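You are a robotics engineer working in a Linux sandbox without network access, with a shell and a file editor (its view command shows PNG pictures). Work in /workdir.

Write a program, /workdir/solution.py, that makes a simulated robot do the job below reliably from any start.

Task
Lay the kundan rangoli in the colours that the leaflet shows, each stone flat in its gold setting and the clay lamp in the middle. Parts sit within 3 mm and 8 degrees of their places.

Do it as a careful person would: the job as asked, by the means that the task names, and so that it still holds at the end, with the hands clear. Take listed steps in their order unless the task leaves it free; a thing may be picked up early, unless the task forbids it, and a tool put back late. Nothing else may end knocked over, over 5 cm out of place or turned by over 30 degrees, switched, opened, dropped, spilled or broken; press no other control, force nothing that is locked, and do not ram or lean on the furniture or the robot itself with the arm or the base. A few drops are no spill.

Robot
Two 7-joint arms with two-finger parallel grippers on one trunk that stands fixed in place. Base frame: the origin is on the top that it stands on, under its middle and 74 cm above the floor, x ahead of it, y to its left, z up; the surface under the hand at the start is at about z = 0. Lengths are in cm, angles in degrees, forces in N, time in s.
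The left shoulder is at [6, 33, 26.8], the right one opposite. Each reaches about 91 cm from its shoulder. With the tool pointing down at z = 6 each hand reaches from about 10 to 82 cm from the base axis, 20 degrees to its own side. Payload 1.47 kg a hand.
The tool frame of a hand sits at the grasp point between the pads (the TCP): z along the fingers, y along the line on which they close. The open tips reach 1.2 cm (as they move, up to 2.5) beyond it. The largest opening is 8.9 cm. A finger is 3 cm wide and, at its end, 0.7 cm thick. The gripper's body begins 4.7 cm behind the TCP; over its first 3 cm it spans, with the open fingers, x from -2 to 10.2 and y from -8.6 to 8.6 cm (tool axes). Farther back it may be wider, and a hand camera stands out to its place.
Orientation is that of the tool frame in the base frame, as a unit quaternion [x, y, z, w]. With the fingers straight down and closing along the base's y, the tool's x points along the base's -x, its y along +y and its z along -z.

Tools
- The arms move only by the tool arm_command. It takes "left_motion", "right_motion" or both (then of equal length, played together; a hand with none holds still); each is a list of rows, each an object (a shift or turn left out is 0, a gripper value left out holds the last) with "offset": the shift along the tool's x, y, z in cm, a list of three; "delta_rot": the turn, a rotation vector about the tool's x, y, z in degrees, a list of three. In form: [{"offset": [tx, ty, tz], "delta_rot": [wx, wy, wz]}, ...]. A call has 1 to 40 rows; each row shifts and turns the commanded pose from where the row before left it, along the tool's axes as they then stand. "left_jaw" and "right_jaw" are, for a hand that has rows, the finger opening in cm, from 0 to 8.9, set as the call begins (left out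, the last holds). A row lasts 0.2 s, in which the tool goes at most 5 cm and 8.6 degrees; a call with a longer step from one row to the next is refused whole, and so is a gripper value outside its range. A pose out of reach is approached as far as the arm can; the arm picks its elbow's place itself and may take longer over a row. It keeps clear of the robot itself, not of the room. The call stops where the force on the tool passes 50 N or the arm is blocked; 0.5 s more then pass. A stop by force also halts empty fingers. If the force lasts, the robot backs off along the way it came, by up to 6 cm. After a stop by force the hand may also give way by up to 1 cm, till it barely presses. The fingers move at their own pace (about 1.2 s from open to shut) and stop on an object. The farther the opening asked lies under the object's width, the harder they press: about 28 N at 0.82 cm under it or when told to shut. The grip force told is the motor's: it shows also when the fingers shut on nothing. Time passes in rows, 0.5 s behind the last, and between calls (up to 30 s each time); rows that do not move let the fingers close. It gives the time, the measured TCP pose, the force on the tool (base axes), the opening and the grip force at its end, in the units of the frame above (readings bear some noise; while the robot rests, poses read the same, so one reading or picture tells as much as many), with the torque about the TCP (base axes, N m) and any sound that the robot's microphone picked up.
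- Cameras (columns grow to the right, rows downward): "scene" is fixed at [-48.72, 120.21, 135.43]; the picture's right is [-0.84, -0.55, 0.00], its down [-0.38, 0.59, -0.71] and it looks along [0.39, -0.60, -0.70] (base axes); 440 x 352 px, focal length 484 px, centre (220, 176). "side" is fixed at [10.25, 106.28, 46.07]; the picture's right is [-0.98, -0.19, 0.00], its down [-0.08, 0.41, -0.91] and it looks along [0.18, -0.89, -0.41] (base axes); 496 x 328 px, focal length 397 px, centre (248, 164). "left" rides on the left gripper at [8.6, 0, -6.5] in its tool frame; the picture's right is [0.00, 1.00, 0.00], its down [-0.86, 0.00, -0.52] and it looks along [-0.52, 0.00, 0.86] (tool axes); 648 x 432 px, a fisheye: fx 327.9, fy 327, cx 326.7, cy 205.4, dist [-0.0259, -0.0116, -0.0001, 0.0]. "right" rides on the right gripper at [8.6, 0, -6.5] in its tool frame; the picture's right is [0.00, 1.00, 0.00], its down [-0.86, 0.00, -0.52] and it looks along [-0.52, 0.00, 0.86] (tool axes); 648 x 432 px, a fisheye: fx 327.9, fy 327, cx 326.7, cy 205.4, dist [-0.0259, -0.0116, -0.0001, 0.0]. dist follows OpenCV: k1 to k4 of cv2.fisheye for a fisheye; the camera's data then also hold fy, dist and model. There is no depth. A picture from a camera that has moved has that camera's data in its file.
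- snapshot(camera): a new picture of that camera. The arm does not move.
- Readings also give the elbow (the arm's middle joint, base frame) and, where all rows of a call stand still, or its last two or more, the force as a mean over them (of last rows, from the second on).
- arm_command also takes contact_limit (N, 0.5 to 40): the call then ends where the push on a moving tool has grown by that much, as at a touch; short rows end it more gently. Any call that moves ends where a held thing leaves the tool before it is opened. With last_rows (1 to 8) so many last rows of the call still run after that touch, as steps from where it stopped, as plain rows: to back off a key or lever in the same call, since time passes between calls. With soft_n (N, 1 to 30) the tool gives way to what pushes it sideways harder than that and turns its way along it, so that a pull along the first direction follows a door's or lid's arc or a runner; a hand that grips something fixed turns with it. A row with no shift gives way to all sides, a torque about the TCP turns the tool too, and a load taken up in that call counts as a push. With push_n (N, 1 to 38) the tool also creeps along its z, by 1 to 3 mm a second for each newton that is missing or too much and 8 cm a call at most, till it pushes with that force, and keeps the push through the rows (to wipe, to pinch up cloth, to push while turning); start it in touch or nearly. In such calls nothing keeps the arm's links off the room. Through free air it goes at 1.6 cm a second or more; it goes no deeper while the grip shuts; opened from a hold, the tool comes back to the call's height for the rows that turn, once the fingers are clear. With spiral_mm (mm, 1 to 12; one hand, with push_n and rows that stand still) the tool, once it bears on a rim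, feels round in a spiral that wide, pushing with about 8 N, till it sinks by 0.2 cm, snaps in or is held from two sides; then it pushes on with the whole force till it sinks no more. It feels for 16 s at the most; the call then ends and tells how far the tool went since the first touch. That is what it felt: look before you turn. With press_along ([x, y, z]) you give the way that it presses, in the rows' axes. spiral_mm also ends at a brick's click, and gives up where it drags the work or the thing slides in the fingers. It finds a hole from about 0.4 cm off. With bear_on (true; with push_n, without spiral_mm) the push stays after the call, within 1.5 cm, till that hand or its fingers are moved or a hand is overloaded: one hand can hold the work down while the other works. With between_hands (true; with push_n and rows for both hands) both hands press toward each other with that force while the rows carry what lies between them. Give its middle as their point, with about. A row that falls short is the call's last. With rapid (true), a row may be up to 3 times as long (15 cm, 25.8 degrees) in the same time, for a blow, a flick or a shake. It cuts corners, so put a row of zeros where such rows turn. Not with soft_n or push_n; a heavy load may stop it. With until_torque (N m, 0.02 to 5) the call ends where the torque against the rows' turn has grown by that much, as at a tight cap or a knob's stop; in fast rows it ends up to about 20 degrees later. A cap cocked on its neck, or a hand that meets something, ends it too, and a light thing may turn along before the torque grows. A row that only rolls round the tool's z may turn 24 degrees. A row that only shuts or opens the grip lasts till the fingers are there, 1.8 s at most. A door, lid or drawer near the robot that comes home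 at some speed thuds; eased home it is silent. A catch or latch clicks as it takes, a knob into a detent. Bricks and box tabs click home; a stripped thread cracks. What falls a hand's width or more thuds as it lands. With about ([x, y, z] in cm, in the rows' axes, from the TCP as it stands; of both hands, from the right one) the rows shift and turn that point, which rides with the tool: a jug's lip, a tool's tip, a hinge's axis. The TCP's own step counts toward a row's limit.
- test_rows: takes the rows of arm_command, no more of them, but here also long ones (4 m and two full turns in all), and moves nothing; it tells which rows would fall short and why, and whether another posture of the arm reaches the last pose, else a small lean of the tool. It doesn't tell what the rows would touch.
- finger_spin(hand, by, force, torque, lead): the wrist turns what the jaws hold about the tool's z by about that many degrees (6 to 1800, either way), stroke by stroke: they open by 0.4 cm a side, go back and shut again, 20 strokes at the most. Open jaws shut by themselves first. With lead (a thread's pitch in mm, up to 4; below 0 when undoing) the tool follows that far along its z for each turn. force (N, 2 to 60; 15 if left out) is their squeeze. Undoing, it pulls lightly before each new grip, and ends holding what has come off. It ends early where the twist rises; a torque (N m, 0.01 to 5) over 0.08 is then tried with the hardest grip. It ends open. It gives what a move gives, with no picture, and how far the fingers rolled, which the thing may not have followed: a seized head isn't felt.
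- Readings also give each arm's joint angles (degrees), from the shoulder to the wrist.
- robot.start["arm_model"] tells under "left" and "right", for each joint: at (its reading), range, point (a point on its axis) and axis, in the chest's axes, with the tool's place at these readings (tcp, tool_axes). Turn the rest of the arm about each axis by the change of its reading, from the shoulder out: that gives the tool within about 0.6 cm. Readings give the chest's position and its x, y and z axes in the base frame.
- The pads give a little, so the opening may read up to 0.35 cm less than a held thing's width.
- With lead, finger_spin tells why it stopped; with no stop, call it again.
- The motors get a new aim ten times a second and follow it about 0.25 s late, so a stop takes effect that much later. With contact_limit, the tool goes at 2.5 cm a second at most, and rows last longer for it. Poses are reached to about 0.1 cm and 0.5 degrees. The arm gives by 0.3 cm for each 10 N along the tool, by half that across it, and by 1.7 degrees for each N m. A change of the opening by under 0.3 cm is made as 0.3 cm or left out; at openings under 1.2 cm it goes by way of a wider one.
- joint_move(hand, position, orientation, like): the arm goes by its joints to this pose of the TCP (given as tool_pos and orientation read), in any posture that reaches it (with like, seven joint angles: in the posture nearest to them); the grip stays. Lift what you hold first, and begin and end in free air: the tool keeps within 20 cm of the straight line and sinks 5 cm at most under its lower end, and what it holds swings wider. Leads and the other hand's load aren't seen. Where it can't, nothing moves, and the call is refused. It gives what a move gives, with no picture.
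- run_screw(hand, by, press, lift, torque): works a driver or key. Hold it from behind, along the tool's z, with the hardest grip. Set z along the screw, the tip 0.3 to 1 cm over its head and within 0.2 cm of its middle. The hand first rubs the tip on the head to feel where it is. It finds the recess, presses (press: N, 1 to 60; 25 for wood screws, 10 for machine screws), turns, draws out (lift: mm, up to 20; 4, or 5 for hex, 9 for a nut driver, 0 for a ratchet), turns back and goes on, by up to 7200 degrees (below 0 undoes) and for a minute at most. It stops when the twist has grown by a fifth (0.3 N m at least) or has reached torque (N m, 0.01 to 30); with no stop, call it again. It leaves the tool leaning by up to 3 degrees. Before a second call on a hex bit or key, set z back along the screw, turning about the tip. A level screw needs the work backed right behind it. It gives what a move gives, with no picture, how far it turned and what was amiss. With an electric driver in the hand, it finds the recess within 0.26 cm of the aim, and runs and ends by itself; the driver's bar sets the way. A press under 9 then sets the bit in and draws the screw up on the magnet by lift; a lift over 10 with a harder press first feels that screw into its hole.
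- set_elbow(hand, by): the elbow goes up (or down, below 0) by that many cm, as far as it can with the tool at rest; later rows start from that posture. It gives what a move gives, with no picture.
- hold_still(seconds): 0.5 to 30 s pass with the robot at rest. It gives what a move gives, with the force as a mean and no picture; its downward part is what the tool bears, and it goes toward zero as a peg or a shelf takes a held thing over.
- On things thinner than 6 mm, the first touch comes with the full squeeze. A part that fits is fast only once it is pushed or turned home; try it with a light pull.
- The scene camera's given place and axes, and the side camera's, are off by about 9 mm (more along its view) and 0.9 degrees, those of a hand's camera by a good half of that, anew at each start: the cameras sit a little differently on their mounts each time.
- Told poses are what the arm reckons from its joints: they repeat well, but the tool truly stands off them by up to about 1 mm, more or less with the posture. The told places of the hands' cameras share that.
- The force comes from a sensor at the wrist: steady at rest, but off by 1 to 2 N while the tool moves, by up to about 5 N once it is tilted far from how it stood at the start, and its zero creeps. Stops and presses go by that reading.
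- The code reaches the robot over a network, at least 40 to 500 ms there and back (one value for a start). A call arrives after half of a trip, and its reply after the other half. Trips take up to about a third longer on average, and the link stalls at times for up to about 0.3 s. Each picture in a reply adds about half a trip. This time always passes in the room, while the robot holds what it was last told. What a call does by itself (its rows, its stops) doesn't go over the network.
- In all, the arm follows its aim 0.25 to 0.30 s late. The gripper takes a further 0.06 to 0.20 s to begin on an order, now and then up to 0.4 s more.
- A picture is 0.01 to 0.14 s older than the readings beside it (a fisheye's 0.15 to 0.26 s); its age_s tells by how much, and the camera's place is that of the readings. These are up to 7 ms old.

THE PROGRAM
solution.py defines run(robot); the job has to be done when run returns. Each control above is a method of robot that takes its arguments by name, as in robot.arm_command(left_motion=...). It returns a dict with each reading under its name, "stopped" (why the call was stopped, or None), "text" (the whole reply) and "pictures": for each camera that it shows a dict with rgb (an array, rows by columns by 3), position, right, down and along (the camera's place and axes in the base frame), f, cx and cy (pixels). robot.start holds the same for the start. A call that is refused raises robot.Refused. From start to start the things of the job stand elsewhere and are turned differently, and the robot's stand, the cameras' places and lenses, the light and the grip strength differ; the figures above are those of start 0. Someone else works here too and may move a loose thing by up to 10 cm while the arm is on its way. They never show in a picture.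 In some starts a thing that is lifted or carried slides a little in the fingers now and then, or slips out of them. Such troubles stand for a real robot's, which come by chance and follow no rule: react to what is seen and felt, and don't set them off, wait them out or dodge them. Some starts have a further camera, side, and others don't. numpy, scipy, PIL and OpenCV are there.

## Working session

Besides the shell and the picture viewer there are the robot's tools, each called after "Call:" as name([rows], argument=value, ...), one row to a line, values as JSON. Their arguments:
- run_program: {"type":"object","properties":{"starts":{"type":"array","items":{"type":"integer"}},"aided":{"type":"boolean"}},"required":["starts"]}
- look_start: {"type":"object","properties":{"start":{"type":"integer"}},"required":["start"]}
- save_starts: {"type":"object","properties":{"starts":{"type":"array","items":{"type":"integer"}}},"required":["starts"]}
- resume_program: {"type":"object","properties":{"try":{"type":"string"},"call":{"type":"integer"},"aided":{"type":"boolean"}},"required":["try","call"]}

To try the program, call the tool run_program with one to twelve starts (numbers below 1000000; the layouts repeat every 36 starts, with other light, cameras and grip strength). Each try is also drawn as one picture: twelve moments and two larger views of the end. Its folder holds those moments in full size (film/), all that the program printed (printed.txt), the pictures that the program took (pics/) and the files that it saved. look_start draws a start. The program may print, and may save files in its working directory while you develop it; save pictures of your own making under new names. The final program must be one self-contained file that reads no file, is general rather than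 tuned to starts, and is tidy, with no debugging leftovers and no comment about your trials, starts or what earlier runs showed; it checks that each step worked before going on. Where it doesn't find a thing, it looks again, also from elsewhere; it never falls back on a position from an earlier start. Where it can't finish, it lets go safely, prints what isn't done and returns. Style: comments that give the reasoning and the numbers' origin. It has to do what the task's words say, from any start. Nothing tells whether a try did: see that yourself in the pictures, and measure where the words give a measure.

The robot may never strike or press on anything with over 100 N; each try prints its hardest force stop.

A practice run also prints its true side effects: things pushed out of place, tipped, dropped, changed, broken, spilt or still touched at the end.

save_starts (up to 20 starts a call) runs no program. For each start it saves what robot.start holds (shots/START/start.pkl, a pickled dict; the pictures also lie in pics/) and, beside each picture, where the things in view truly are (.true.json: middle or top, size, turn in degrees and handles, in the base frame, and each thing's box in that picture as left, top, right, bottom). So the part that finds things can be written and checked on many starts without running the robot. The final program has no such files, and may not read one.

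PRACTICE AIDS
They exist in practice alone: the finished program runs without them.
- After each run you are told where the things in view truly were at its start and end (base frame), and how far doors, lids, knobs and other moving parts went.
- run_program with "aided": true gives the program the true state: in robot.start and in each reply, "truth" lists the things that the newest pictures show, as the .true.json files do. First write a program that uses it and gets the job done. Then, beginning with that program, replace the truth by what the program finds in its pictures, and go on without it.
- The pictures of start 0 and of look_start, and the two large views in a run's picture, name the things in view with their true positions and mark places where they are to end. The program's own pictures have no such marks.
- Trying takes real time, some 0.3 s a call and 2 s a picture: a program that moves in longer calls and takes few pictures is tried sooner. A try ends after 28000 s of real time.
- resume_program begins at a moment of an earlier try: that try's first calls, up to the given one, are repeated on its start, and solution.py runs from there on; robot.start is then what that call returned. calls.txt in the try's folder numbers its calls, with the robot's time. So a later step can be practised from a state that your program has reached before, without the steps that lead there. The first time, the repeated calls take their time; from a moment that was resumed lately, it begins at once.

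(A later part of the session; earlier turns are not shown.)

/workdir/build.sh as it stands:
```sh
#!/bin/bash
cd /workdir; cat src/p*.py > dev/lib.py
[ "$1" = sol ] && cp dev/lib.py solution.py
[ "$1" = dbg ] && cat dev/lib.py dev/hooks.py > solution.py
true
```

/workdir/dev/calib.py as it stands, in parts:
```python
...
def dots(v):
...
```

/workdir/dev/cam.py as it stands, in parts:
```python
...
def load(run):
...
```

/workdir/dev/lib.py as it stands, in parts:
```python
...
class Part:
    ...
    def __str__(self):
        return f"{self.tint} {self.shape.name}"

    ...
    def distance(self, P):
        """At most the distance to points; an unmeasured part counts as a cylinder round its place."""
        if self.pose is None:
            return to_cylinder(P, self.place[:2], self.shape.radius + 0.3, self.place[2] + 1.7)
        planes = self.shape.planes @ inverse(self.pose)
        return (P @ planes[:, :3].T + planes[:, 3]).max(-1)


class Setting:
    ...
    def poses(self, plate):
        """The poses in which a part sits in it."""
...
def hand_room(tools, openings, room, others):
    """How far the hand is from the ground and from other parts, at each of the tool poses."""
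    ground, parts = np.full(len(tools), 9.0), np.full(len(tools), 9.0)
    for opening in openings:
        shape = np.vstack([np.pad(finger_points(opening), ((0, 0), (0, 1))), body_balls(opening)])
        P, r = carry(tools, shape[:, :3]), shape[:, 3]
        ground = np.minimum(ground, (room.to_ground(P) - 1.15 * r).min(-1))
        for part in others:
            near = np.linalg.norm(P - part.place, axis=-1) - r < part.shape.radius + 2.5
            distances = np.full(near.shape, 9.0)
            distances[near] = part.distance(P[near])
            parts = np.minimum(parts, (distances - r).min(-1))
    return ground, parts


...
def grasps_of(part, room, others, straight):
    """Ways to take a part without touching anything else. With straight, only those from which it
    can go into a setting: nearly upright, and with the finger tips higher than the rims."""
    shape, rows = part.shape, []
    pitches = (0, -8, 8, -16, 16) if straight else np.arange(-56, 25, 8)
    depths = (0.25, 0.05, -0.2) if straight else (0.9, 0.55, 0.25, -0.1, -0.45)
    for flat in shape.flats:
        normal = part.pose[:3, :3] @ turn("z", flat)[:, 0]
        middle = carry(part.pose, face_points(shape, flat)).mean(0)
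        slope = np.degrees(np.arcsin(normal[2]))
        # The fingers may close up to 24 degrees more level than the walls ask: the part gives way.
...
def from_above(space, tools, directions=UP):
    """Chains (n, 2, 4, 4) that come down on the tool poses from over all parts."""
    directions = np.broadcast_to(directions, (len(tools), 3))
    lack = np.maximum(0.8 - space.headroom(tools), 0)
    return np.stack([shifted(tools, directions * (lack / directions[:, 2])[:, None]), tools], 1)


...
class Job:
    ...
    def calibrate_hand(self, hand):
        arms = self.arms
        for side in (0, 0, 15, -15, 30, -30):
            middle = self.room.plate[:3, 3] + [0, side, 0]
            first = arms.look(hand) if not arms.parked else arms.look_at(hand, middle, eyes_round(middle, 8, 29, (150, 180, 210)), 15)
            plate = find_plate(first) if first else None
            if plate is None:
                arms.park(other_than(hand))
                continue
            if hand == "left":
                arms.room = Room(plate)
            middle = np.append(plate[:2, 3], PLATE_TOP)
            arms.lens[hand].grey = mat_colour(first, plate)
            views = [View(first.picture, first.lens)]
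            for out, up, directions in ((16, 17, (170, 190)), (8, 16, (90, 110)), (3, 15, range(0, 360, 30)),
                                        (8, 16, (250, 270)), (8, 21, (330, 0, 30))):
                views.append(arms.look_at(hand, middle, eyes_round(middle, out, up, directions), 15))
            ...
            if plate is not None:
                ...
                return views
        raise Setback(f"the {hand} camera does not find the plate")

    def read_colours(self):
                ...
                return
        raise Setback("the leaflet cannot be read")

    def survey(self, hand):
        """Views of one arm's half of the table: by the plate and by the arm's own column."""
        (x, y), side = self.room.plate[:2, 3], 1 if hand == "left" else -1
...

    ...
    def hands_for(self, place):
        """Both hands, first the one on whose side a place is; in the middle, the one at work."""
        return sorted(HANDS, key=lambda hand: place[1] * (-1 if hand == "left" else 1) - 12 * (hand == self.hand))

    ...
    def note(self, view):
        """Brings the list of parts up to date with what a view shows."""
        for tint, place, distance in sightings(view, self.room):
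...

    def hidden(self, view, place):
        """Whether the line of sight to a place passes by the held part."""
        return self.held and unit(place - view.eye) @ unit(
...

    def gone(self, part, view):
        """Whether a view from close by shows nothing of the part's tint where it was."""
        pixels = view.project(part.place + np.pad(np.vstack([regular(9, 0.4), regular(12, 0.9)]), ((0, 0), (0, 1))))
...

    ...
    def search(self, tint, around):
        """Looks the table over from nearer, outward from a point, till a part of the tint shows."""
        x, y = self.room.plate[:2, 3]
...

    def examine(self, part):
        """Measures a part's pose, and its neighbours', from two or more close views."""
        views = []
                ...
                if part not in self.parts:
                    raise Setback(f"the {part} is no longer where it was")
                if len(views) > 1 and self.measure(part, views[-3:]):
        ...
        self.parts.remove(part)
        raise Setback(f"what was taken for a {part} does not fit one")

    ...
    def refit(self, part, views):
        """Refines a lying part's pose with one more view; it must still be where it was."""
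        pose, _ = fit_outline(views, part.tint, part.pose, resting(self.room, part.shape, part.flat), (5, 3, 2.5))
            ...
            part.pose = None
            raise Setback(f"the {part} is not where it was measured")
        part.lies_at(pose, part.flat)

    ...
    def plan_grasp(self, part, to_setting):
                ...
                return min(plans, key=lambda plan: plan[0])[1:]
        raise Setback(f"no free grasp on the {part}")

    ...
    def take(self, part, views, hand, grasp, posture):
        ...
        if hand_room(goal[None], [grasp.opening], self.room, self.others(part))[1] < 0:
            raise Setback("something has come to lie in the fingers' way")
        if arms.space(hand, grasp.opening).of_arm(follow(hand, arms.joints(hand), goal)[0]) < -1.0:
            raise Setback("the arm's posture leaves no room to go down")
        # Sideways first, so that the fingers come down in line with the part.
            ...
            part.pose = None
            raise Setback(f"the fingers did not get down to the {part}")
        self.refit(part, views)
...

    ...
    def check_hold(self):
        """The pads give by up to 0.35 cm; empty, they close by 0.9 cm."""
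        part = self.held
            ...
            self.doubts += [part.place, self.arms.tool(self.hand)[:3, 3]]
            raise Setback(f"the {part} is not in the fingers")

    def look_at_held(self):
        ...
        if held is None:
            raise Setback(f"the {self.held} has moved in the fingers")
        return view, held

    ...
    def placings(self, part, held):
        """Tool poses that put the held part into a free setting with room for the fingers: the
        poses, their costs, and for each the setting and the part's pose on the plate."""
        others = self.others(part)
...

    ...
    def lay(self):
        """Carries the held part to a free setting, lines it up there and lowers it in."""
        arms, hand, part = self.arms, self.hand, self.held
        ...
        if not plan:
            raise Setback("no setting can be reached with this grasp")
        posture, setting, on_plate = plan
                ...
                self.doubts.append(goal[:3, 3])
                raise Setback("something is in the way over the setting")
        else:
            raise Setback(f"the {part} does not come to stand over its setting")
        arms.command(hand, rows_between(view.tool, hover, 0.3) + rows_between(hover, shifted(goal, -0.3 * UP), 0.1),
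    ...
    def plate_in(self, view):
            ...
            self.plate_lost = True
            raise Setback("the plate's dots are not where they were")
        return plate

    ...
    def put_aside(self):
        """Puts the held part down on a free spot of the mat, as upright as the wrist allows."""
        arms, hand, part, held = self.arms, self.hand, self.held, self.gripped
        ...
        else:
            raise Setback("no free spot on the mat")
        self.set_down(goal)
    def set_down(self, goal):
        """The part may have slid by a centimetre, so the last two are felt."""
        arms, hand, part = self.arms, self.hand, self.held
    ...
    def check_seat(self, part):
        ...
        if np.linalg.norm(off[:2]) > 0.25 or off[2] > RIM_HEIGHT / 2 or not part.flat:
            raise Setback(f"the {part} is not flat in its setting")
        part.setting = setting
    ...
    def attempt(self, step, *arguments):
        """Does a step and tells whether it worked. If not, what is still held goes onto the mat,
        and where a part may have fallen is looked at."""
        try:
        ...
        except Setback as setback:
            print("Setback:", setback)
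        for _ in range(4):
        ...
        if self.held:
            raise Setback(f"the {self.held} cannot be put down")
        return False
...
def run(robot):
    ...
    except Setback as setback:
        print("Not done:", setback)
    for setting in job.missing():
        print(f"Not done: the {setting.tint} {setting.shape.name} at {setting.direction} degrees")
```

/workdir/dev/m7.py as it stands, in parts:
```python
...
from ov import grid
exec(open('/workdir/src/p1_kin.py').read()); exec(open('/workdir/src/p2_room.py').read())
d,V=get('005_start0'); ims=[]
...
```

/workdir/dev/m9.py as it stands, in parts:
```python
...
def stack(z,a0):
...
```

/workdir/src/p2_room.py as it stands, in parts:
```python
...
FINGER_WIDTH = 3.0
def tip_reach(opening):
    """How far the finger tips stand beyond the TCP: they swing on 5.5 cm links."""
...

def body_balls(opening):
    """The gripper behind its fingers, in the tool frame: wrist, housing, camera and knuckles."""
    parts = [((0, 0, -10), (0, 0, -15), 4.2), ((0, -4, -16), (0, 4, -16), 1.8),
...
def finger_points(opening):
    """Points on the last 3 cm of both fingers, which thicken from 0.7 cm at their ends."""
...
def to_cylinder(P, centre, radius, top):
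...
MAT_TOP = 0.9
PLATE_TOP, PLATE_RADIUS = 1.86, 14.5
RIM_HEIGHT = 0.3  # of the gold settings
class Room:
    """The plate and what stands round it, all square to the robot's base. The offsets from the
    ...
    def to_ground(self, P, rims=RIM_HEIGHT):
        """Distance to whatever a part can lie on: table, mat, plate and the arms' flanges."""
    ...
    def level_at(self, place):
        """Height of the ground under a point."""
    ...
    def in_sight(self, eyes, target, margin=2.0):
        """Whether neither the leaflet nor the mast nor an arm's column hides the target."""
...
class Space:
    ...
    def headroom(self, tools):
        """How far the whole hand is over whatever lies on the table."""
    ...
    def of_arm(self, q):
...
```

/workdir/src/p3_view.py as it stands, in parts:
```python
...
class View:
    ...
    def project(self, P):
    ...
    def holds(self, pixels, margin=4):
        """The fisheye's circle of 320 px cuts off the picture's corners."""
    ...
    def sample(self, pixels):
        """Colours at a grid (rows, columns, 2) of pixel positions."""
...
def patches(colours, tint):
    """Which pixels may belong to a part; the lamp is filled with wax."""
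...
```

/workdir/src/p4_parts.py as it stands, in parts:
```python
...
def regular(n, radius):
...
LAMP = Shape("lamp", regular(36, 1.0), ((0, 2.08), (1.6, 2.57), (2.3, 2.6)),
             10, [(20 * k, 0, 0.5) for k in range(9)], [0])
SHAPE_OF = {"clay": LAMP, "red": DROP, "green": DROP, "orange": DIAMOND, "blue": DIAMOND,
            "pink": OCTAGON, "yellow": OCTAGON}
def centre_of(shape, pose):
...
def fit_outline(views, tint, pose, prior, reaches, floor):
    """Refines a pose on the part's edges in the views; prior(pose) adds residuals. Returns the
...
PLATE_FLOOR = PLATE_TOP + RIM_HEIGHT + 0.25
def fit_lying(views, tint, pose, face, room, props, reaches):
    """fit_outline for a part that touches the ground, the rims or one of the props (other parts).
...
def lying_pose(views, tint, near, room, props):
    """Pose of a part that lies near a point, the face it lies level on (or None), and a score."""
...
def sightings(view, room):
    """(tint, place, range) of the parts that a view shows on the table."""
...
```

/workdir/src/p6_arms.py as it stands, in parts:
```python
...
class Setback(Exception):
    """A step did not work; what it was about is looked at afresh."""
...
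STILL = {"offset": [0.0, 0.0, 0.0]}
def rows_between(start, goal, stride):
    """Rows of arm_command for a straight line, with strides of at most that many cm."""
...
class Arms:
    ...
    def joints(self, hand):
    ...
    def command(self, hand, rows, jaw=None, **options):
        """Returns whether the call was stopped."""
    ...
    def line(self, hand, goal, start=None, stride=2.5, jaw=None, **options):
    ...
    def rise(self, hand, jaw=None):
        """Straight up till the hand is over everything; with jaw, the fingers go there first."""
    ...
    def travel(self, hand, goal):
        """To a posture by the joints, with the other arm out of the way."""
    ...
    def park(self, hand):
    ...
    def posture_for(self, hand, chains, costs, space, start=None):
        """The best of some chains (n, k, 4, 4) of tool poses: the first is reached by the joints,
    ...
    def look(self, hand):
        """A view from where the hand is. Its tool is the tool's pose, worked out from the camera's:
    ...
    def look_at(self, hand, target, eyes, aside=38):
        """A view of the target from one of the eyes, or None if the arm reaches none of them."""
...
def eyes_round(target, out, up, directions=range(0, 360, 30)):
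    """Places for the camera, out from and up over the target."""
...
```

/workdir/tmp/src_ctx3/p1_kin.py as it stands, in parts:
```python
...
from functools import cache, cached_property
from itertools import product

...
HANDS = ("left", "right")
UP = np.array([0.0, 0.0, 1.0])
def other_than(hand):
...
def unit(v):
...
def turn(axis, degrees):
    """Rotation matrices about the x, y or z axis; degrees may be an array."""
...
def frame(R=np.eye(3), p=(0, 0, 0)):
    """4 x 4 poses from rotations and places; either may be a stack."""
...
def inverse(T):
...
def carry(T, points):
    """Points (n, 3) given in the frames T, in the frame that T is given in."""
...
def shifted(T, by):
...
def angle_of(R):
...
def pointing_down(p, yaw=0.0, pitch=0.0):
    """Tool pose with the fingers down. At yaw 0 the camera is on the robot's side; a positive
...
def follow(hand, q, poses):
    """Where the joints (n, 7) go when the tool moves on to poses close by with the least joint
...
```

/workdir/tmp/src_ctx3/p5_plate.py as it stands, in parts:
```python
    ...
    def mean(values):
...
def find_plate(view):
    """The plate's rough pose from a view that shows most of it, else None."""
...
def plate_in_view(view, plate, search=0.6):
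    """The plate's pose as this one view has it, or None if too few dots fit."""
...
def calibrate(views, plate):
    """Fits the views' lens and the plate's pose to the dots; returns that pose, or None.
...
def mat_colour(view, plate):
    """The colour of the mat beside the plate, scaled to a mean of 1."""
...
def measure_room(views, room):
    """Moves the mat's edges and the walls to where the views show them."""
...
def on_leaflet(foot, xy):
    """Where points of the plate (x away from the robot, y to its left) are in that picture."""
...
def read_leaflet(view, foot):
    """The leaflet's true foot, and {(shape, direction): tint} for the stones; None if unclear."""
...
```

```bash
cd /workdir && cat > src/p7_grasp.py <<'E'


# ---------------------------------------------------------------------------------------------
# Grasps. The fingers close on a pair of parallel walls, which squares the part up. Only to turn
# a drop over do they take it by its ends.
# ---------------------------------------------------------------------------------------------
class Part:
    def __init__(self, tint, place, seen_from):
        self.tint, self.shape = tint, SHAPE_OF[tint]
        self.place, self.seen_from = place, seen_from  # its middle, and from how far that was taken
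        self.pose = None     # once it is measured closely
        self.face = None     # the one it lies level on; 0 is its underside
        self.setting = None  # once it is laid
        self.sightings = 1
        self.setbacks = 0

    def __str__(self):
        return f"{self.tint} {self.shape.name}"

    def lies_at(self, pose, face):
        self.pose, self.face, self.place, self.seen_from = pose, face, centre_of(self.shape, pose), 0.0

    def distance(self, P):
        """At most the distance to points; an unmeasured part counts as a cylinder round its place."""
        if self.pose is None:
            return to_cylinder(P, self.place[:2], self.shape.radius + 0.3, self.place[2] + 1.7)
        planes = self.shape.planes @ inverse(self.pose)
        return (P @ planes[:, :3].T + planes[:, 3]).max(-1)


class Setting:
    def __init__(self, shape, radius, direction, tint):
        self.shape, self.tint, self.direction = shape, tint, direction
        # The poses on the plate in which a part sits in it.
        self.seats = frame(turn("z", direction)) @ frame(shape.turns[::2 if shape is LAMP else 1], [radius, 0, 0])


def hand_room(tools, openings, room, others):
    """How far the hand is from the ground and from other parts, at each of the tool poses."""
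    ground, parts = np.full(len(tools), 9.0), np.full(len(tools), 9.0)
    for opening in openings:
        shape = np.vstack([np.pad(finger_points(opening), ((0, 0), (0, 1))), body_balls(opening)])
        P, r = carry(tools, shape[:, :3]), shape[:, 3]
        ground = np.minimum(ground, (room.to_ground(P) - 1.15 * r).min(-1))
        for part in others:
            near = np.linalg.norm(P - part.place, axis=-1) - r < part.shape.radius + 2.5
            distances = np.full(near.shape, 9.0)
            distances[near] = part.distance(P[near])
            parts = np.minimum(parts, (distances - r).min(-1))
    return ground, parts


def squared_up(grip, held):
    """A part's pose in the tool's frame once the fingers have closed on it."""
    across, middle = held[:3, :3] @ grip.across, carry(held, grip.patch).mean(0)
    spin = Rotation.align_vectors([[0, np.sign(across[1]), 0]], [across])[0].as_matrix()
    return frame(spin, middle * [1, 0, 1] - spin @ middle) @ held


SPARE = 0.55  # between each pad and the part on the way down
Grasp = namedtuple("Grasp", "tool above opening grip cost")


def grasps_of(part, room, others, straight):
    """Ways to take a part without touching anything else. With straight, only those from which it
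    can go into a setting: nearly upright, and with the finger tips higher than the rims."""
    pitches = (0, -8, 8, -16, 16) if straight else np.arange(-56, 25, 8)
    depths = (0.7, 0.25, 0.05, -0.2) if straight else (0.9, 0.55, 0.25, -0.1, -0.45)
    least = 0.05 if room.level_at(part.place) == PLATE_TOP else 0.2  # the rims cover little of the plate
    found = []
    for grip in part.shape.grips:
        normal, middle = part.pose[:3, :3] @ grip.across, carry(part.pose, grip.patch).mean(0)
        slope = np.degrees(np.arcsin(np.clip(normal[2], -1, 1)))
        # On parallel walls the fingers may close up to 24 degrees more level: the part gives way.
        for roll in {round(np.sign(slope) * max(abs(slope) - give * grip.square, 0)) for give in (0, 12, 24)}:
            if abs(roll) > 35 or (straight and not grip.square):
                continue
            across = np.append(unit(normal[:2]) * np.cos(np.radians(roll)), np.sin(np.radians(roll)))
            down = unit(across * across[2] - UP)
            opening = 2 * np.abs((carry(part.pose, part.shape.corners) - middle) @ across).max() + 2 * SPARE
            side, pitch, depth, offset = np.array(list(product((1, -1), pitches, depths, (0, -0.7, 0.7)))).T
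            R = np.stack([np.cross(across, down), across, down], 1) @ turn("z", 90 - 90 * side) @ turn("y", pitch)
            tools = frame(R, middle + R[..., 0] * offset[:, None] + R[..., 2] * (depth - tip_reach(grip.width))[:, None])
            held = inverse(tools) @ part.pose
            P = carry(held, grip.patch)
            covered = np.mean((np.abs(P[..., 0]) < FINGER_WIDTH / 2) & (P[..., 2] < tip_reach(grip.width)), -1)
            tips = carry(inverse(held), finger_points(grip.width))[..., 2].min(-1)
            ground, parts = hand_room(tools, (opening, grip.width), room, others)
            good = (covered > 0.35) & (ground > least) & (parts > 0.15) & (tips > RIM_HEIGHT + 0.15 if straight else True)
            costs = (np.abs(pitch) * (0.8 if straight else 0.15) + 0.2 * abs(roll) + 0.7 * abs(slope - roll)
                     + 6 * np.abs(offset) + 40 * (1 - covered) + 20 * (not grip.square)
                     + 25 * np.maximum(0.8 - parts, 0) + 25 * np.maximum(0.5 - ground, 0))
            found += [Grasp(tools[k], -down, opening, grip, costs[k]) for k in np.flatnonzero(good)]
    return found


def in_hand(part, grasp):
    return squared_up(grasp.grip, inverse(grasp.tool) @ part.pose)


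PITCHES, ROLLS = np.mgrid[-56:25:4, -24:25:12].reshape(2, -1)
LEANS = pointing_down(np.zeros(3)) @ frame(turn("x", ROLLS) @ turn("y", PITCHES))


def righting(shape, grip, held):
    """How to lean the tool to put a held part down so that it ends more upright, and a cost.

    Let go within 55 degrees of upright, a stone falls onto its underside; on a wall or on its
    crown it stays within 20 degrees. A stone on its crown cannot be turned upright at once, so it
    is laid on a wall first."""
    downs = -(LEANS @ held)[:, 2, :3]
    faces = np.swapaxes(shape.turns @ shape.faces.T, 1, 2)
    off = np.degrees(np.arccos(np.clip((faces @ downs.T).max(0), -1, 1)))
    costs = np.minimum.reduce([off[0] + np.maximum(off[0] - 20, 0) + 8 * np.maximum(off[0] - 38, 0),
                               250 + 3 * off[1], 80 + 3 * off[2:].min(0) + 8 * np.maximum(off[2:].min(0) - 16, 0)])
    # The part has to touch down before the hand does.
    body = body_balls(grip.width + 2)
    lowest = np.minimum(carry(LEANS, finger_points(grip.width))[..., 2].min(-1),
                        (carry(LEANS, body[:, :3])[..., 2] - body[:, 3]).min(-1) - 0.7)
    lead = lowest - carry(LEANS @ held, shape.corners)[..., 2].min(-1)
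    costs += 0.25 * np.abs(PITCHES) + 0.6 * np.abs(ROLLS) + 150 * np.maximum(0.3 - lead, 0)
    return LEANS[costs.argmin(), :3, :3], costs.min()


def from_above(space, tools, directions=UP):
    """Chains (n, 2, 4, 4) that come down on the tool poses from over all parts."""
    directions = np.broadcast_to(directions, (len(tools), 3))
    lack = np.maximum(0.8 - space.headroom(tools), 0)
    return np.stack([shifted(tools, directions * (lack / directions[:, 2])[:, None]), tools], 1)


def load_of(shape, held):
    corners = shape.corners[::len(shape.corners) // 60 + 1]
    return np.pad(carry(held, corners), ((0, 0), (0, 1)), constant_values=0.1)


def slide_in_hand(view, tint, held, spread):
    """How a view shows a held part to differ from its pose in the tool's frame (cm and degrees,
    along and about the tool's axes), and the fit's score. spread: how freely each may change."""
    shape = SHAPE_OF[tint]

    def change(T):
        now = inverse(view.tool) @ T
        spin = Rotation.from_matrix(now[:3, :3] @ held[:3, :3].T).as_rotvec(degrees=True)
        return np.append(centre_of(shape, now) - centre_of(shape, held), spin)
    pose, score = fit_outline([view], tint, view.tool @ held, lambda T: change(T) / spread, (4, 2.5), PLATE_FLOOR)
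    return change(pose), score
E
python3 - <<'E'
f='/workdir/src/p2_room.py'
s=open(f).read()
s=s.replace("def body_balls(opening):","@cache\ndef body_balls(opening):")
open(f,'w').write(s)
E
cat > src/p8_job.py <<'E'


# ---------------------------------------------------------------------------------------------
# The job.
# ---------------------------------------------------------------------------------------------
HOVER = RIM_HEIGHT + 0.6  # a part's height over its setting while it is lined up
# A setting leaves less than 1 mm of play. If a part meets the rim, it is tried beside that place:
# first toward and away from the camera, which is the direction that one view tells worst.
FEELING = [(0, 0), (0.09, 0), (-0.09, 0), (0.05, 0.08), (0.05, -0.08), (-0.05, 0.08), (-0.05, -0.08),
           (0.18, 0), (-0.18, 0)]


class Job:
    def __init__(self, robot):
        self.arms = Arms(robot)
        self.parts, self.settings = [], []
        self.mirages = []    # what was sighted but turned out to be no part
        self.doubts = []     # places to look at before the work goes on
        self.plate_lost = False
        self.hand = "left"   # the one that worked last
        self.held = None     # the part in that hand
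        self.grip = None     # how it is held
        self.gripped = None  # its pose in the tool's frame

    @property
    def room(self):
        return self.arms.room

    # ----- Getting to know the place -----

    def prepare(self):
        arms, views = self.arms, []
        # Back and up, with the camera turned down: away from the leaflet, wherever that stands.
        arms.line("left", pointing_down([28, arms.tool("left")[1, 3], 34], 0, 15))
        for hand in HANDS:
            self.hand = hand
            views += self.calibrate_hand(hand)
            measure_room(views, self.room)
            if hand == "left":
                self.read_colours()
            views += self.survey(hand)
        measure_room(views, self.room)

    def calibrate_hand(self, hand):
        arms = self.arms
        for side in (0, 0, 15, -15, 30, -30):
            middle = self.room.plate[:3, 3] + [0, side, 0]
            first = arms.look(hand) if not arms.parked else arms.look_at(hand, middle, eyes_round(middle, 8, 29, (150, 180, 210)), 15)
            plate = find_plate(first) if first else None
            if plate is None:
                arms.park(other_than(hand))
                continue
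            if hand == "left":
                arms.room = Room(plate)
            middle = np.append(plate[:2, 3], PLATE_TOP)
            arms.lens[hand].grey = mat_colour(first, plate)
            views = [View(first.picture, first.lens)]
            for out, up, directions in ((16, 17, (170, 190)), (8, 16, (90, 110)), (3, 15, range(0, 360, 30)),
                                        (8, 16, (250, 270)), (8, 21, (330, 0, 30))):
                views.append(arms.look_at(hand, middle, eyes_round(middle, out, up, directions), 15))
            views = [view for view in views if view]
            plate = calibrate(views, plate) if len(views) > 3 else None
            if plate is not None:
                self.room.plate = plate
                return views
        raise Setback(f"the {hand} camera does not find the plate")

    def read_colours(self):
        for out, up in ((19, 17), (14, 20), (24, 20)):
            target = on_leaflet(self.room.leaflet_foot, np.zeros(2)) - [0.5, 0, 0]
            view = self.arms.look_at(self.hand, target, eyes_round(target, out, up, (150, 165, 180)), 20)
            reading = view and read_leaflet(view, self.room.leaflet_foot)
            if reading:
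                self.room.leaflet_foot, tints = reading
                self.settings = [Setting(shape, radius, direction, tints.get((shape, direction), "clay"))
                                 for shape, radius, directions in STEPS for direction in directions]
                return
        raise Setback("the leaflet cannot be read")

    def survey(self, hand):
        """Views of one arm's half of the table: by the plate and by the arm's own column."""
        (x, y), side = self.room.plate[:2, 3], 1 if hand == "left" else -1
        spots = [(x + 6, y + side * 20), (x + 6, y + side * 46), (12, side * 52), (12, side * 14)]
        views = [self.look_down(spot, 34, [hand]) for spot in spots]
        return [view for view in views if view]

    def look_down(self, spot, height, hands=None):
        target = np.array([spot[0], max(spot[1], self.room.right_wall + 8), 0])
        for hand in hands or self.hands_for(target):
            view = self.arms.look_at(hand, target, np.vstack([eyes_round(target, out, height) for out in (5, 10)]), 15)
            if view:
                self.hand = hand
                self.note(view)
                return view
        return None

    def hands_for(self, place):
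        """Both hands, first the one on whose side a place is; in the middle, the one at work."""
        return sorted(HANDS, key=lambda hand: place[1] * (-1 if hand == "left" else 1) - 12 * (hand == self.hand))

    def plate_in(self, view):
        plate = plate_in_view(view, self.room.plate)
        if plate is None:
            self.plate_lost = True
            raise Setback("the plate's dots are not where they were")
        return plate

    def find_plate_again(self):
        """The laid stones hide the petals, so the plate is taken to have turned the least that
        fits both rings of dots."""
        old, self.plate_lost = self.room.plate, False
        view = self.arms.look_at(self.hand, old[:3, 3], eyes_round(old[:3, 3], 8, 29), 15)
        plate = view and find_plate(view)
        if plate is not None and plate_in_view(view, old) is None:
            plate = plate_in_view(view, min(plate @ frame(turn("z", np.arange(0, 360, 15))),
                                            key=lambda plate: angle_of(inverse(old) @ plate)))
            if plate is not None:
                self.room.plate = plate
                for part in self.laid():
                    part.lies_at(plate @ inverse(old) @ part.pose, 0)

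    # ----- Keeping track of the parts -----

    def note(self, view):
        """Brings the list of parts up to date with what a view shows."""
        seen = []
        for tint, place, distance in sightings(view, self.room):
            if self.hidden(view, place) or any(
                    mirage.tint == tint and np.linalg.norm(mirage.place - place) < 2 for mirage in self.mirages):
                continue
            known = [part for part in self.parts if np.linalg.norm(part.place - place)
                     < (2.8 if part.tint == tint or (part.shape is LAMP and tint in ("orange", "yellow", "red")) else 0)]
            if not known:
                self.parts.append(Part(tint, place, distance))
                seen.append(self.parts[-1])
                continue
            part = min(known, key=lambda part: np.linalg.norm(part.place - place))
            seen.append(part)
            if part.tint == tint and not part.setting:
                part.sightings += 1
                if distance < part.seen_from or (distance < 28 and np.linalg.norm(part.place - place) > 1.6):
                    part.place, part.seen_from, part.pose = place, distance, None
        self.parts = [part for part in self.parts if part.setting or part in seen or not self.gone(part, view)]

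    def hidden(self, view, place):
        """Whether the line of sight to a place passes by the held part."""
        return self.held and unit(place - view.eye) @ unit(
            centre_of(self.held.shape, view.tool @ self.gripped) - view.eye) > np.cos(np.radians(18))

    def gone(self, part, view):
        """Whether a view from close by shows nothing of the part's tint where it was."""
        pixels = view.project(part.place + np.pad(np.vstack([regular(9, 0.4), regular(12, 0.9)]), ((0, 0), (0, 1))))
        if np.linalg.norm(part.place - view.eye) > 32 or not view.holds(pixels, 20).all() or pixels[:, 1].max() > 230:
            return False  # from that row down, the fingers may hide it
        return (not patches(view.sample(pixels[None]), part.tint).any() and not self.hidden(view, part.place)
                and self.room.in_sight(view.eye, part.place))

    def laid(self):
        return [part for part in self.parts if part.setting]

    def loose(self, tint):
        return [part for part in self.parts if part.tint == tint and not part.setting]

    def others(self, part):
        return [other for other in self.parts if other is not part]

    def props(self, part):
        """The measured parts that this one is near enough to lean on."""
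        return [other for other in self.others(part) if other.pose is not None
                and other.distance(part.place) < part.shape.radius]

    def free_settings(self, tint):
        taken = [part.setting for part in self.parts]
        return [setting for setting in self.settings if setting.tint == tint and setting not in taken]

    def search(self, tint, around):
        """Looks the table over from nearer, outward from a point, till a part of the tint shows."""
        self.mirages = [mirage for mirage in self.mirages if mirage.tint != tint]
        x, y = self.room.plate[:2, 3]
        spots = np.array([(a, b) for a in np.arange(x + 24, -8, -18) for b in np.arange(y - 58, y + 60, 19)])
        for spot in sorted(spots, key=lambda spot: np.linalg.norm(spot - around[:2])):
            if not self.loose(tint):
                self.look_down(spot, 27)

    def close_views(self, part):
        """Views of a part from close by and from sides that differ by 42 degrees or more."""
        views = []
        for hand in self.hands_for(part.place):
            while len(views) < 5:
                eyes = np.vstack([eyes_round(part.place, 10.5, 15.5), eyes_round(part.place, 12, 21)])
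                for view in views:
                    eyes = eyes[unit(eyes - part.place) @ unit(view.eye - part.place) < np.cos(np.radians(42))]
                view = self.arms.look_at(hand, part.place, eyes[:12] if len(eyes) > 17 else eyes)
                view = view or self.arms.look_at(hand, part.place, eyes)
                if view is None:
                    break
                self.hand = hand
                views.append(view)
                self.note(view)
                yield view

    def examine(self, part):
        """Measures a part's pose, and its neighbours', from two or more close views."""
        views = []
        for view in self.close_views(part):
            views = [*views[-2:], view]
            if part not in self.parts:
                raise Setback(f"the {part} is no longer where it was")
            # Where other parts hide some of it, a third view has to make up for a lower score.
            if len(views) > 1 and self.measure(part, views, 0.42 if len(views) > 2 and self.props(part) else 0.55):
                for other in self.others(part):
                    if other.pose is None and np.linalg.norm(other.place - part.place) < 8:
                        self.measure(other, views, 0.55)
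                return views
        self.parts = self.others(part)
        self.mirages.append(part)
        raise Setback(f"what was taken for a {part} does not fit one")

    def measure(self, part, views, least):
        pose, face, score = lying_pose(views, part.tint, part.place, self.room, self.props(part))
        if score < least:
            return False
        part.lies_at(pose, face)
        # Two entries at one place are one part.
        twins = [other for other in self.others(part)
                 if other.tint == part.tint and np.linalg.norm(other.place - part.place) < 1.5]
        self.parts = [other for other in self.parts if other not in twins]
        part.setting = next((twin.setting for twin in twins if twin.setting), None)
        return True

    def refit(self, part, views):
        """Refines a lying part's pose with one more view; it must still be where it was."""
        lying = part.face, self.room, self.props(part)
        pose, _ = fit_lying(views, part.tint, part.pose, *lying, (5, 3, 2.5))
        check, score = fit_lying(views[-1:], part.tint, pose, *lying, (4, 2.5))
        if score < (0.3 if self.props(part) else 0.42) or np.linalg.norm(centre_of(part.shape, check) - part.place) > 0.4:
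            part.pose = None
            raise Setback(f"the {part} is not where it was measured")
        part.lies_at(pose, part.face)

    # ----- Taking a part -----

    def plan_grasp(self, part, to_setting):
        """(hand, grasp, posture over it, whether the part can go straight into a setting), or None."""
        level = part.face == 0 and self.room.level_at(part.place) < PLATE_TOP and not self.props(part)
        for straight in (True, False) if level and to_setting else (False,):
            grasps = sorted(grasps_of(part, self.room, self.others(part), straight), key=lambda grasp: -grasp.cost)
            # The cheapest grasp for each turn of the tool is enough; the others differ by millimetres.
            grasps = {(grasp.tool[:3, :3].round(2) + 0).tobytes(): grasp for grasp in grasps}.values()
            if straight:
                grasps = [grasp for grasp in grasps if len(self.placings(part, grasp.grip, in_hand(part, grasp))[0])]
            else:
                grasps = [grasp._replace(cost=grasp.cost + righting(part.shape, grasp.grip, in_hand(part, grasp))[1])
                          for grasp in grasps]
            plans = []
            for rank, hand in enumerate(self.hands_for(part.place)):
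                if not plans or plans[0][0] > 90:
                    plan = self.reach_grasp(hand, part, list(grasps), straight)
                    plans += [(plan[0] + 20 * rank, hand, *plan[1:], straight)] if plan else []
            if plans:
                return min(plans, key=lambda plan: plan[0])[1:]
        return None

    def reach_grasp(self, hand, part, grasps, straight):
        while grasps:
            space = self.arms.space(hand, max(grasp.opening for grasp in grasps))
            chains = from_above(space, np.array([grasp.tool for grasp in grasps]), np.array([grasp.above for grasp in grasps]))
            # After a setback, chance makes the next grasp a different one.
            costs = np.array([grasp.cost for grasp in grasps]) + self.arms.rng.random(len(grasps)) * 15 * part.setbacks
            best = self.arms.posture_for(hand, chains, costs, space)
            if best is None:
                return None
            grasp = grasps.pop(best[1])
            if not straight or self.plan_placing(hand, part, grasp.grip, in_hand(part, grasp), best[2]):
                return best[0], grasp, best[2]
        return None

    def take(self, part, views, hand, grasp, posture):
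        arms = self.arms
        on_part = inverse(part.pose) @ grasp.tool
        views = views if hand == self.hand else []
        self.hand = hand
        arms.travel(hand, posture)
        views.append(arms.look(hand))
        self.note(views[-1])
        if part not in self.parts or part.pose is None:
            raise Setback(f"the {part} is no longer where it was")
        self.refit(part, views)
        goal = part.pose @ on_part
        if hand_room(goal[None], [grasp.opening], self.room, self.others(part))[1] < 0:
            raise Setback("something has come to lie in the fingers' way")
        if arms.space(hand, grasp.opening).of_arm(follow(hand, arms.joints(hand), goal)[0]) < -1.0:
            raise Setback("the arm's posture leaves no room to go down")
        # Sideways first, so that the fingers come down in line with the part.
        start = views[-1].tool
        over = shifted(goal, grasp.above * ((start[:3, 3] - goal[:3, 3]) @ grasp.above - 0.5))
        stopped = arms.command(hand, rows_between(start, over, 0.3) + rows_between(over, goal, 0.45),
                               grasp.opening, contact_limit=6)
        views.append(arms.look(hand))
        if stopped or np.linalg.norm(views[-1].tool[:3, 3] - goal[:3, 3]) > 0.3:
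            part.pose = None
            raise Setback(f"the fingers did not get down to the {part}")
        self.refit(part, views)
        self.parts = self.others(part)
        self.hold(part, grasp.grip, squared_up(grasp.grip, inverse(views[-1].tool) @ part.pose))
        # 0.9 cm under the part's width gives the full squeeze, and shows if it is lost.
        arms.rise(hand, grasp.grip.width - 0.9)
        self.check_hold()

    def hold(self, part, grip=None, gripped=None):
        self.held, self.grip, self.gripped = part, grip, gripped
        self.arms.load[self.hand] = part and load_of(part.shape, gripped)

    def check_hold(self):
        """The pads give by up to 0.35 cm; empty, they close by 0.9 cm."""
        part = self.held
        if self.arms.opening(self.hand) < self.grip.width - 0.65:
            self.hold(None)
            self.doubts += [part.place, self.arms.tool(self.hand)[:3, 3]]
            raise Setback(f"the {part} is not in the fingers")

    def look_at_held(self):
        """A view, and how far it shows the held part from where it was gripped.

        One view cannot tell a slide along the fingers from one across them, so a part that has
        slid by more than the view's own error is put down and taken anew."""
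        view = self.arms.look(self.hand)
        self.check_hold()
        slide, score = slide_in_hand(view, self.held.tint, self.gripped, [0.1, 0.1, 0.01, 0.2, 2, 0.3])
        if score < 0.45 or np.abs(slide[:3]).max() > 0.15 or abs(slide[4]) > 2.5:
            raise Setback(f"the {self.held} has moved in the fingers")
        return view, slide

    # ----- Putting a part down -----

    def placings(self, part, grip, held):
        """Tool poses that put the held part into a free setting with room for the fingers: the
        poses, their costs, and for each the setting and the part's pose on the plate."""
        others = self.others(part)
        options = [(setting, seat) for setting in self.free_settings(part.tint) for seat in setting.seats
                   if all(other.setting or other.distance(carry(self.room.plate @ seat, part.shape.corners)).min() > 0
                          for other in others)]
        tools = self.room.plate @ np.reshape([seat for _, seat in options], (-1, 4, 4)) @ inverse(held)
        ground, parts = hand_room(tools, [grip.width + 0.7], self.room, others)
        good = np.flatnonzero((ground > 0) & (parts > 0.3))
        return tools[good], 20 * np.maximum(1.2 - parts[good], 0), [options[k] for k in good]

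    def plan_placing(self, hand, part, grip, held, start=None):
        tools, costs, options = self.placings(part, grip, held)
        space = self.arms.space(hand, grip.width, load_of(part.shape, held))
        best = self.arms.posture_for(hand, from_above(space, tools), costs, space, start)
        return best and (best[2], *options[best[1]])

    def lay(self):
        """Carries the held part to a free setting, lines it up there and lowers it in."""
        arms, hand, part = self.arms, self.hand, self.held
        plan = self.plan_placing(hand, part, self.grip, self.gripped)
        if not plan:
            raise Setback("no setting can be reached with this grasp")
        posture, setting, seat = plan
        arms.travel(hand, posture)
        view, slide = self.look_at_held()
        # Measured up here: lower down, the rims show behind the part's outline.
        held = shifted(self.gripped, slide[:3] * [0.5, 1, 0])
        for _ in range(4):
            goal = self.plate_in(view) @ seat @ inverse(held)
            hover = shifted(goal, HOVER * UP)
            if np.linalg.norm(view.tool[:3, 3] - hover[:3, 3]) < 0.3:
                break
            if arms.line(hand, hover, view.tool, stride=0.45, contact_limit=4):
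                self.check_hold()
                self.doubts.append(goal[:3, 3])
                raise Setback("something is in the way over the setting")
            view, _ = self.look_at_held()
        else:
            raise Setback(f"the {part} does not come to stand over its setting")
        self.lower(view, goal)
        self.let_go(self.room.plate @ seat, 0, 1.0)
        part.setting = setting
        view = arms.look(hand)
        self.note(view)
        if not self.looks_seated(part, view):
            self.check_seat(part)

    def lower(self, view, goal):
        """Lowers the held part till it touches; the height tells the plate from the setting's rim."""
        sideways = unit(goal[:3, :2].T * [1, 1, 0])
        for shift in FEELING:
            aim = shifted(goal, shift @ sideways)
            over = shifted(aim, (RIM_HEIGHT + 0.2) * UP)
            lifted = shifted(view.tool, max(over[2, 3] - view.tool[2, 3], 0) * UP)
            # At 3 mm a second, the push grows by only 2 N more until the arm has stopped.
            self.arms.command(self.hand, rows_between(view.tool, lifted, 0.3) + rows_between(lifted, over, 0.2) + [STILL]
                              + rows_between(over, shifted(aim, -0.2 * UP), 0.06), contact_limit=2)
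            view, _ = self.look_at_held()
            if view.tool[2, 3] - goal[2, 3] < 0.4 * RIM_HEIGHT:
                return
        raise Setback(f"the {self.held} stands on the rim")

    def let_go(self, pose, face, wider):
        """Opens the fingers that much wider, rises, and lists the part as lying at the pose."""
        part = self.held
        self.hold(None)
        part.lies_at(pose, face)
        self.parts.append(part)
        self.arms.rise(self.hand, self.arms.opening(self.hand) + wider)

    def put_aside(self):
        """Puts the held part down on a free spot of the mat, as upright as the wrist allows."""
        arms, hand, part, held = self.arms, self.hand, self.held, self.gripped
        x0, x1, y0, y1 = self.room.mat
        lean, _ = righting(part.shape, self.grip, held)
        for _ in range(4):
            self.check_hold()
            spots = np.array([(x, y, MAT_TOP) for x in np.arange(x0 + 5, x1 - 4.9, 2.0) for y in np.arange(y0 + 5, y1 - 4.9, 2.0)])
            free = np.min([np.linalg.norm(spots - self.room.plate[:3, 3], axis=1) - PLATE_RADIUS,
                           *[other.distance(spots + UP) for other in self.parts]], 0)
            costs = 12 * np.maximum(7 - free, 0) + 0.3 * np.linalg.norm(spots - arms.tool(hand)[:3, 3], axis=1) + 0.2 * np.abs(spots[:, 1])
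            order = np.argsort(costs)[:min(40, (free > part.shape.radius + 0.7).sum())]
            turns = frame(turn("z", np.arange(0, 360, 30)) @ lean)
            corners = carry(turns @ held, part.shape.corners)
            foot = np.concatenate([corners[..., :2].mean(1), corners[..., 2:].min(1)], 1)
            tools = frame(turns[:, :3, :3], spots[order, None] - foot).reshape(-1, 4, 4)
            ground, parts = hand_room(tools, [self.grip.width + 2.0], self.room, self.parts)
            good = (ground > min(0.1, ground.max() - 0.05)) & (parts > 0.8)
            space = arms.space(hand)
            best = arms.posture_for(hand, from_above(space, tools[good]), np.repeat(costs[order], len(turns))[good], space)
            if best is None:
                lean = pointing_down(np.zeros(3))[:3, :3]
                continue
            goal = tools[good][best[1]]
            arms.travel(hand, best[2])
            self.check_hold()
            self.note(arms.look(hand))
            body = carry(goal @ held, part.shape.corners)
            if all(other.distance(body).min() > 0.4 for other in self.parts):
                self.set_down(goal)
                return
        raise Setback("no free spot on the mat")

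    def set_down(self, goal):
        """The part may have slid by a centimetre, so the last two are felt."""
        arms, hand, part = self.arms, self.hand, self.held
        near = shifted(goal, 2 * UP)
        arms.command(hand, rows_between(arms.tool(hand), near, 0.7) + rows_between(near, shifted(goal, -0.5 * UP), 0.12),
                     contact_limit=3)
        self.check_hold()
        self.let_go(arms.tool(hand) @ self.gripped, None, 2.0)
        part.pose, part.seen_from = None, 40.0

    # ----- Checking what is laid -----

    def looks_seated(self, part, view):
        """Whether a view shows a laid part's outline within 2.5 mm of its setting."""
        seat = self.plate_in(view) @ inverse(self.room.plate) @ part.pose

        def level(T):
            return (inverse(seat) @ T)[2, [0, 1, 3]] / [0.005, 0.005, 0.01]
        pose, score = fit_outline([view], part.tint, seat, level, (4, 2.5), PLATE_FLOOR)
        return score > 0.45 and np.linalg.norm(pose[:3, 3] - seat[:3, 3]) < 0.25 and (
            part.shape is LAMP or angle_of(inverse(seat) @ pose) < 6)

    def check_seat(self, part):
        """Unless one of three close views shows a laid part in its setting, it counts as loose."""
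        if not any(self.looks_seated(part, view) for view in islice(self.close_views(part), 3)):
            part.setting, part.pose = None, None
            raise Setback(f"the {part} is not flat in its setting")

    def inspect(self):
        """Looks at all that is laid from two sides, and closer at what neither view confirms."""
        middle, doubtful = self.room.plate[:3, 3], self.laid()
        hand = self.hands_for(middle)[0]
        for directions in ((105, 120, 135), (225, 240, 255)):
            view = self.arms.look_at(hand, middle, eyes_round(middle, 8, 24, directions), 12)
            if view:
                self.hand = hand
                self.note(view)
                doubtful = [part for part in doubtful if not self.looks_seated(part, view)]
        for part in doubtful:
            self.attempt(self.check_seat, part)

    # ----- The steps -----

    def handle(self, part, to_setting):
        views = self.examine(part)
        if part.setting:
            return
        plan = self.plan_grasp(part, to_setting)
        if plan is None:
            neighbours = [other for other in self.others(part) if not other.setting
                          and other.distance(part.place) < part.shape.radius + 4 and other.setbacks <= part.setbacks]
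            part.setbacks += 1
            if not neighbours:
                raise Setback(f"no free grasp on the {part}")
            self.handle(min(neighbours, key=lambda other: other.distance(part.place)), False)
            return
        hand, grasp, posture, straight = plan
        self.take(part, views, hand, grasp, posture)
        if straight:
            self.lay()
        else:
            self.put_aside()

    def attempt(self, step, *arguments):
        """Does a step and tells whether it worked. If not, what is still held goes onto the mat,
        and where a part may have fallen is looked at."""
        try:
            step(*arguments)
            return True
        except Setback as setback:
            print("Setback:", setback)
        for _ in range(4):
            try:
                if self.held:
                    self.put_aside()
                self.arms.rise(self.hand)
                if self.plate_lost:
                    self.find_plate_again()
                while self.doubts:
                    self.look_down(self.doubts.pop(), 25)
                return False
            except Setback as setback:
                print("Setback:", setback)
        if self.held:
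            raise Setback(f"the {self.held} cannot be put down")
        return False

    def next_part(self, wanted):
        here = self.arms.tool(self.hand)[:3, 3]
        # What has come to lie on the plate is in the way, and is taken first.
        strays = [part for part in self.parts if not part.setting and part.setbacks < 3
                  and self.room.level_at(part.place) == PLATE_TOP]
        return min(strays or [part for tint in wanted for part in self.loose(tint) if part.setbacks < 8], default=None,
                   key=lambda part: 60 * part.setbacks + 30 * (part.sightings < 2) + np.linalg.norm(part.place - here)
                   + 40 * (self.hands_for(part.place)[0] != self.hand))

    def do_step(self, shape):
        tints = [tint for tint in SHAPE_OF if SHAPE_OF[tint] is shape]
        searches = []
        for _ in range(15 + 5 * sum(setting.shape is shape for setting in self.settings)):
            wanted = [tint for tint in tints if self.free_settings(tint)]
            part = self.next_part(wanted) if wanted else None
            missing = [tint for tint in wanted if not self.loose(tint) and searches.count(tint) < 4]
            if part:
                if not self.attempt(self.handle, part, part.tint in wanted):
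                    part.setbacks += 1
            elif missing:
                if self.attempt(self.search, missing[0], self.arms.tool(self.hand)[:3, 3]):
                    searches += [missing[0]] * (1 if self.loose(missing[0]) else 4)
            else:
                return

    def unfilled(self):
        return [setting for tint in SHAPE_OF for setting in self.free_settings(tint)]

    def work(self):
        self.prepare()
        for _ in range(3):
            for shape, _, _ in STEPS:
                self.do_step(shape)
            if self.attempt(self.inspect) and not self.unfilled():
                return

    def finish(self):
        """Whatever is still held is set down where it is, and both arms are parked."""
        arms = self.arms
        if self.held:
            tool = arms.tool(self.hand)
            self.set_down(shifted(tool, -carry(tool @ self.gripped, self.held.shape.corners)[:, 2].min() * UP))
        for hand in (self.hand, other_than(self.hand)):
            arms.park(hand)


def run(robot):
    job = Job(robot)
    for stage in (job.work, job.finish):
        try:
            stage()
        except Setback as setback:
            print("Not done:", setback)
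    for setting in job.unfilled():
        print(f"Not done: the {setting.tint} {setting.shape.name} at {setting.direction} degrees")
E
sed -i 's/from itertools import product/from itertools import islice, product/' src/p1_kin.py; ./build.sh; cd dev; python3 -c "import lib"
```

```text
(no output)
```

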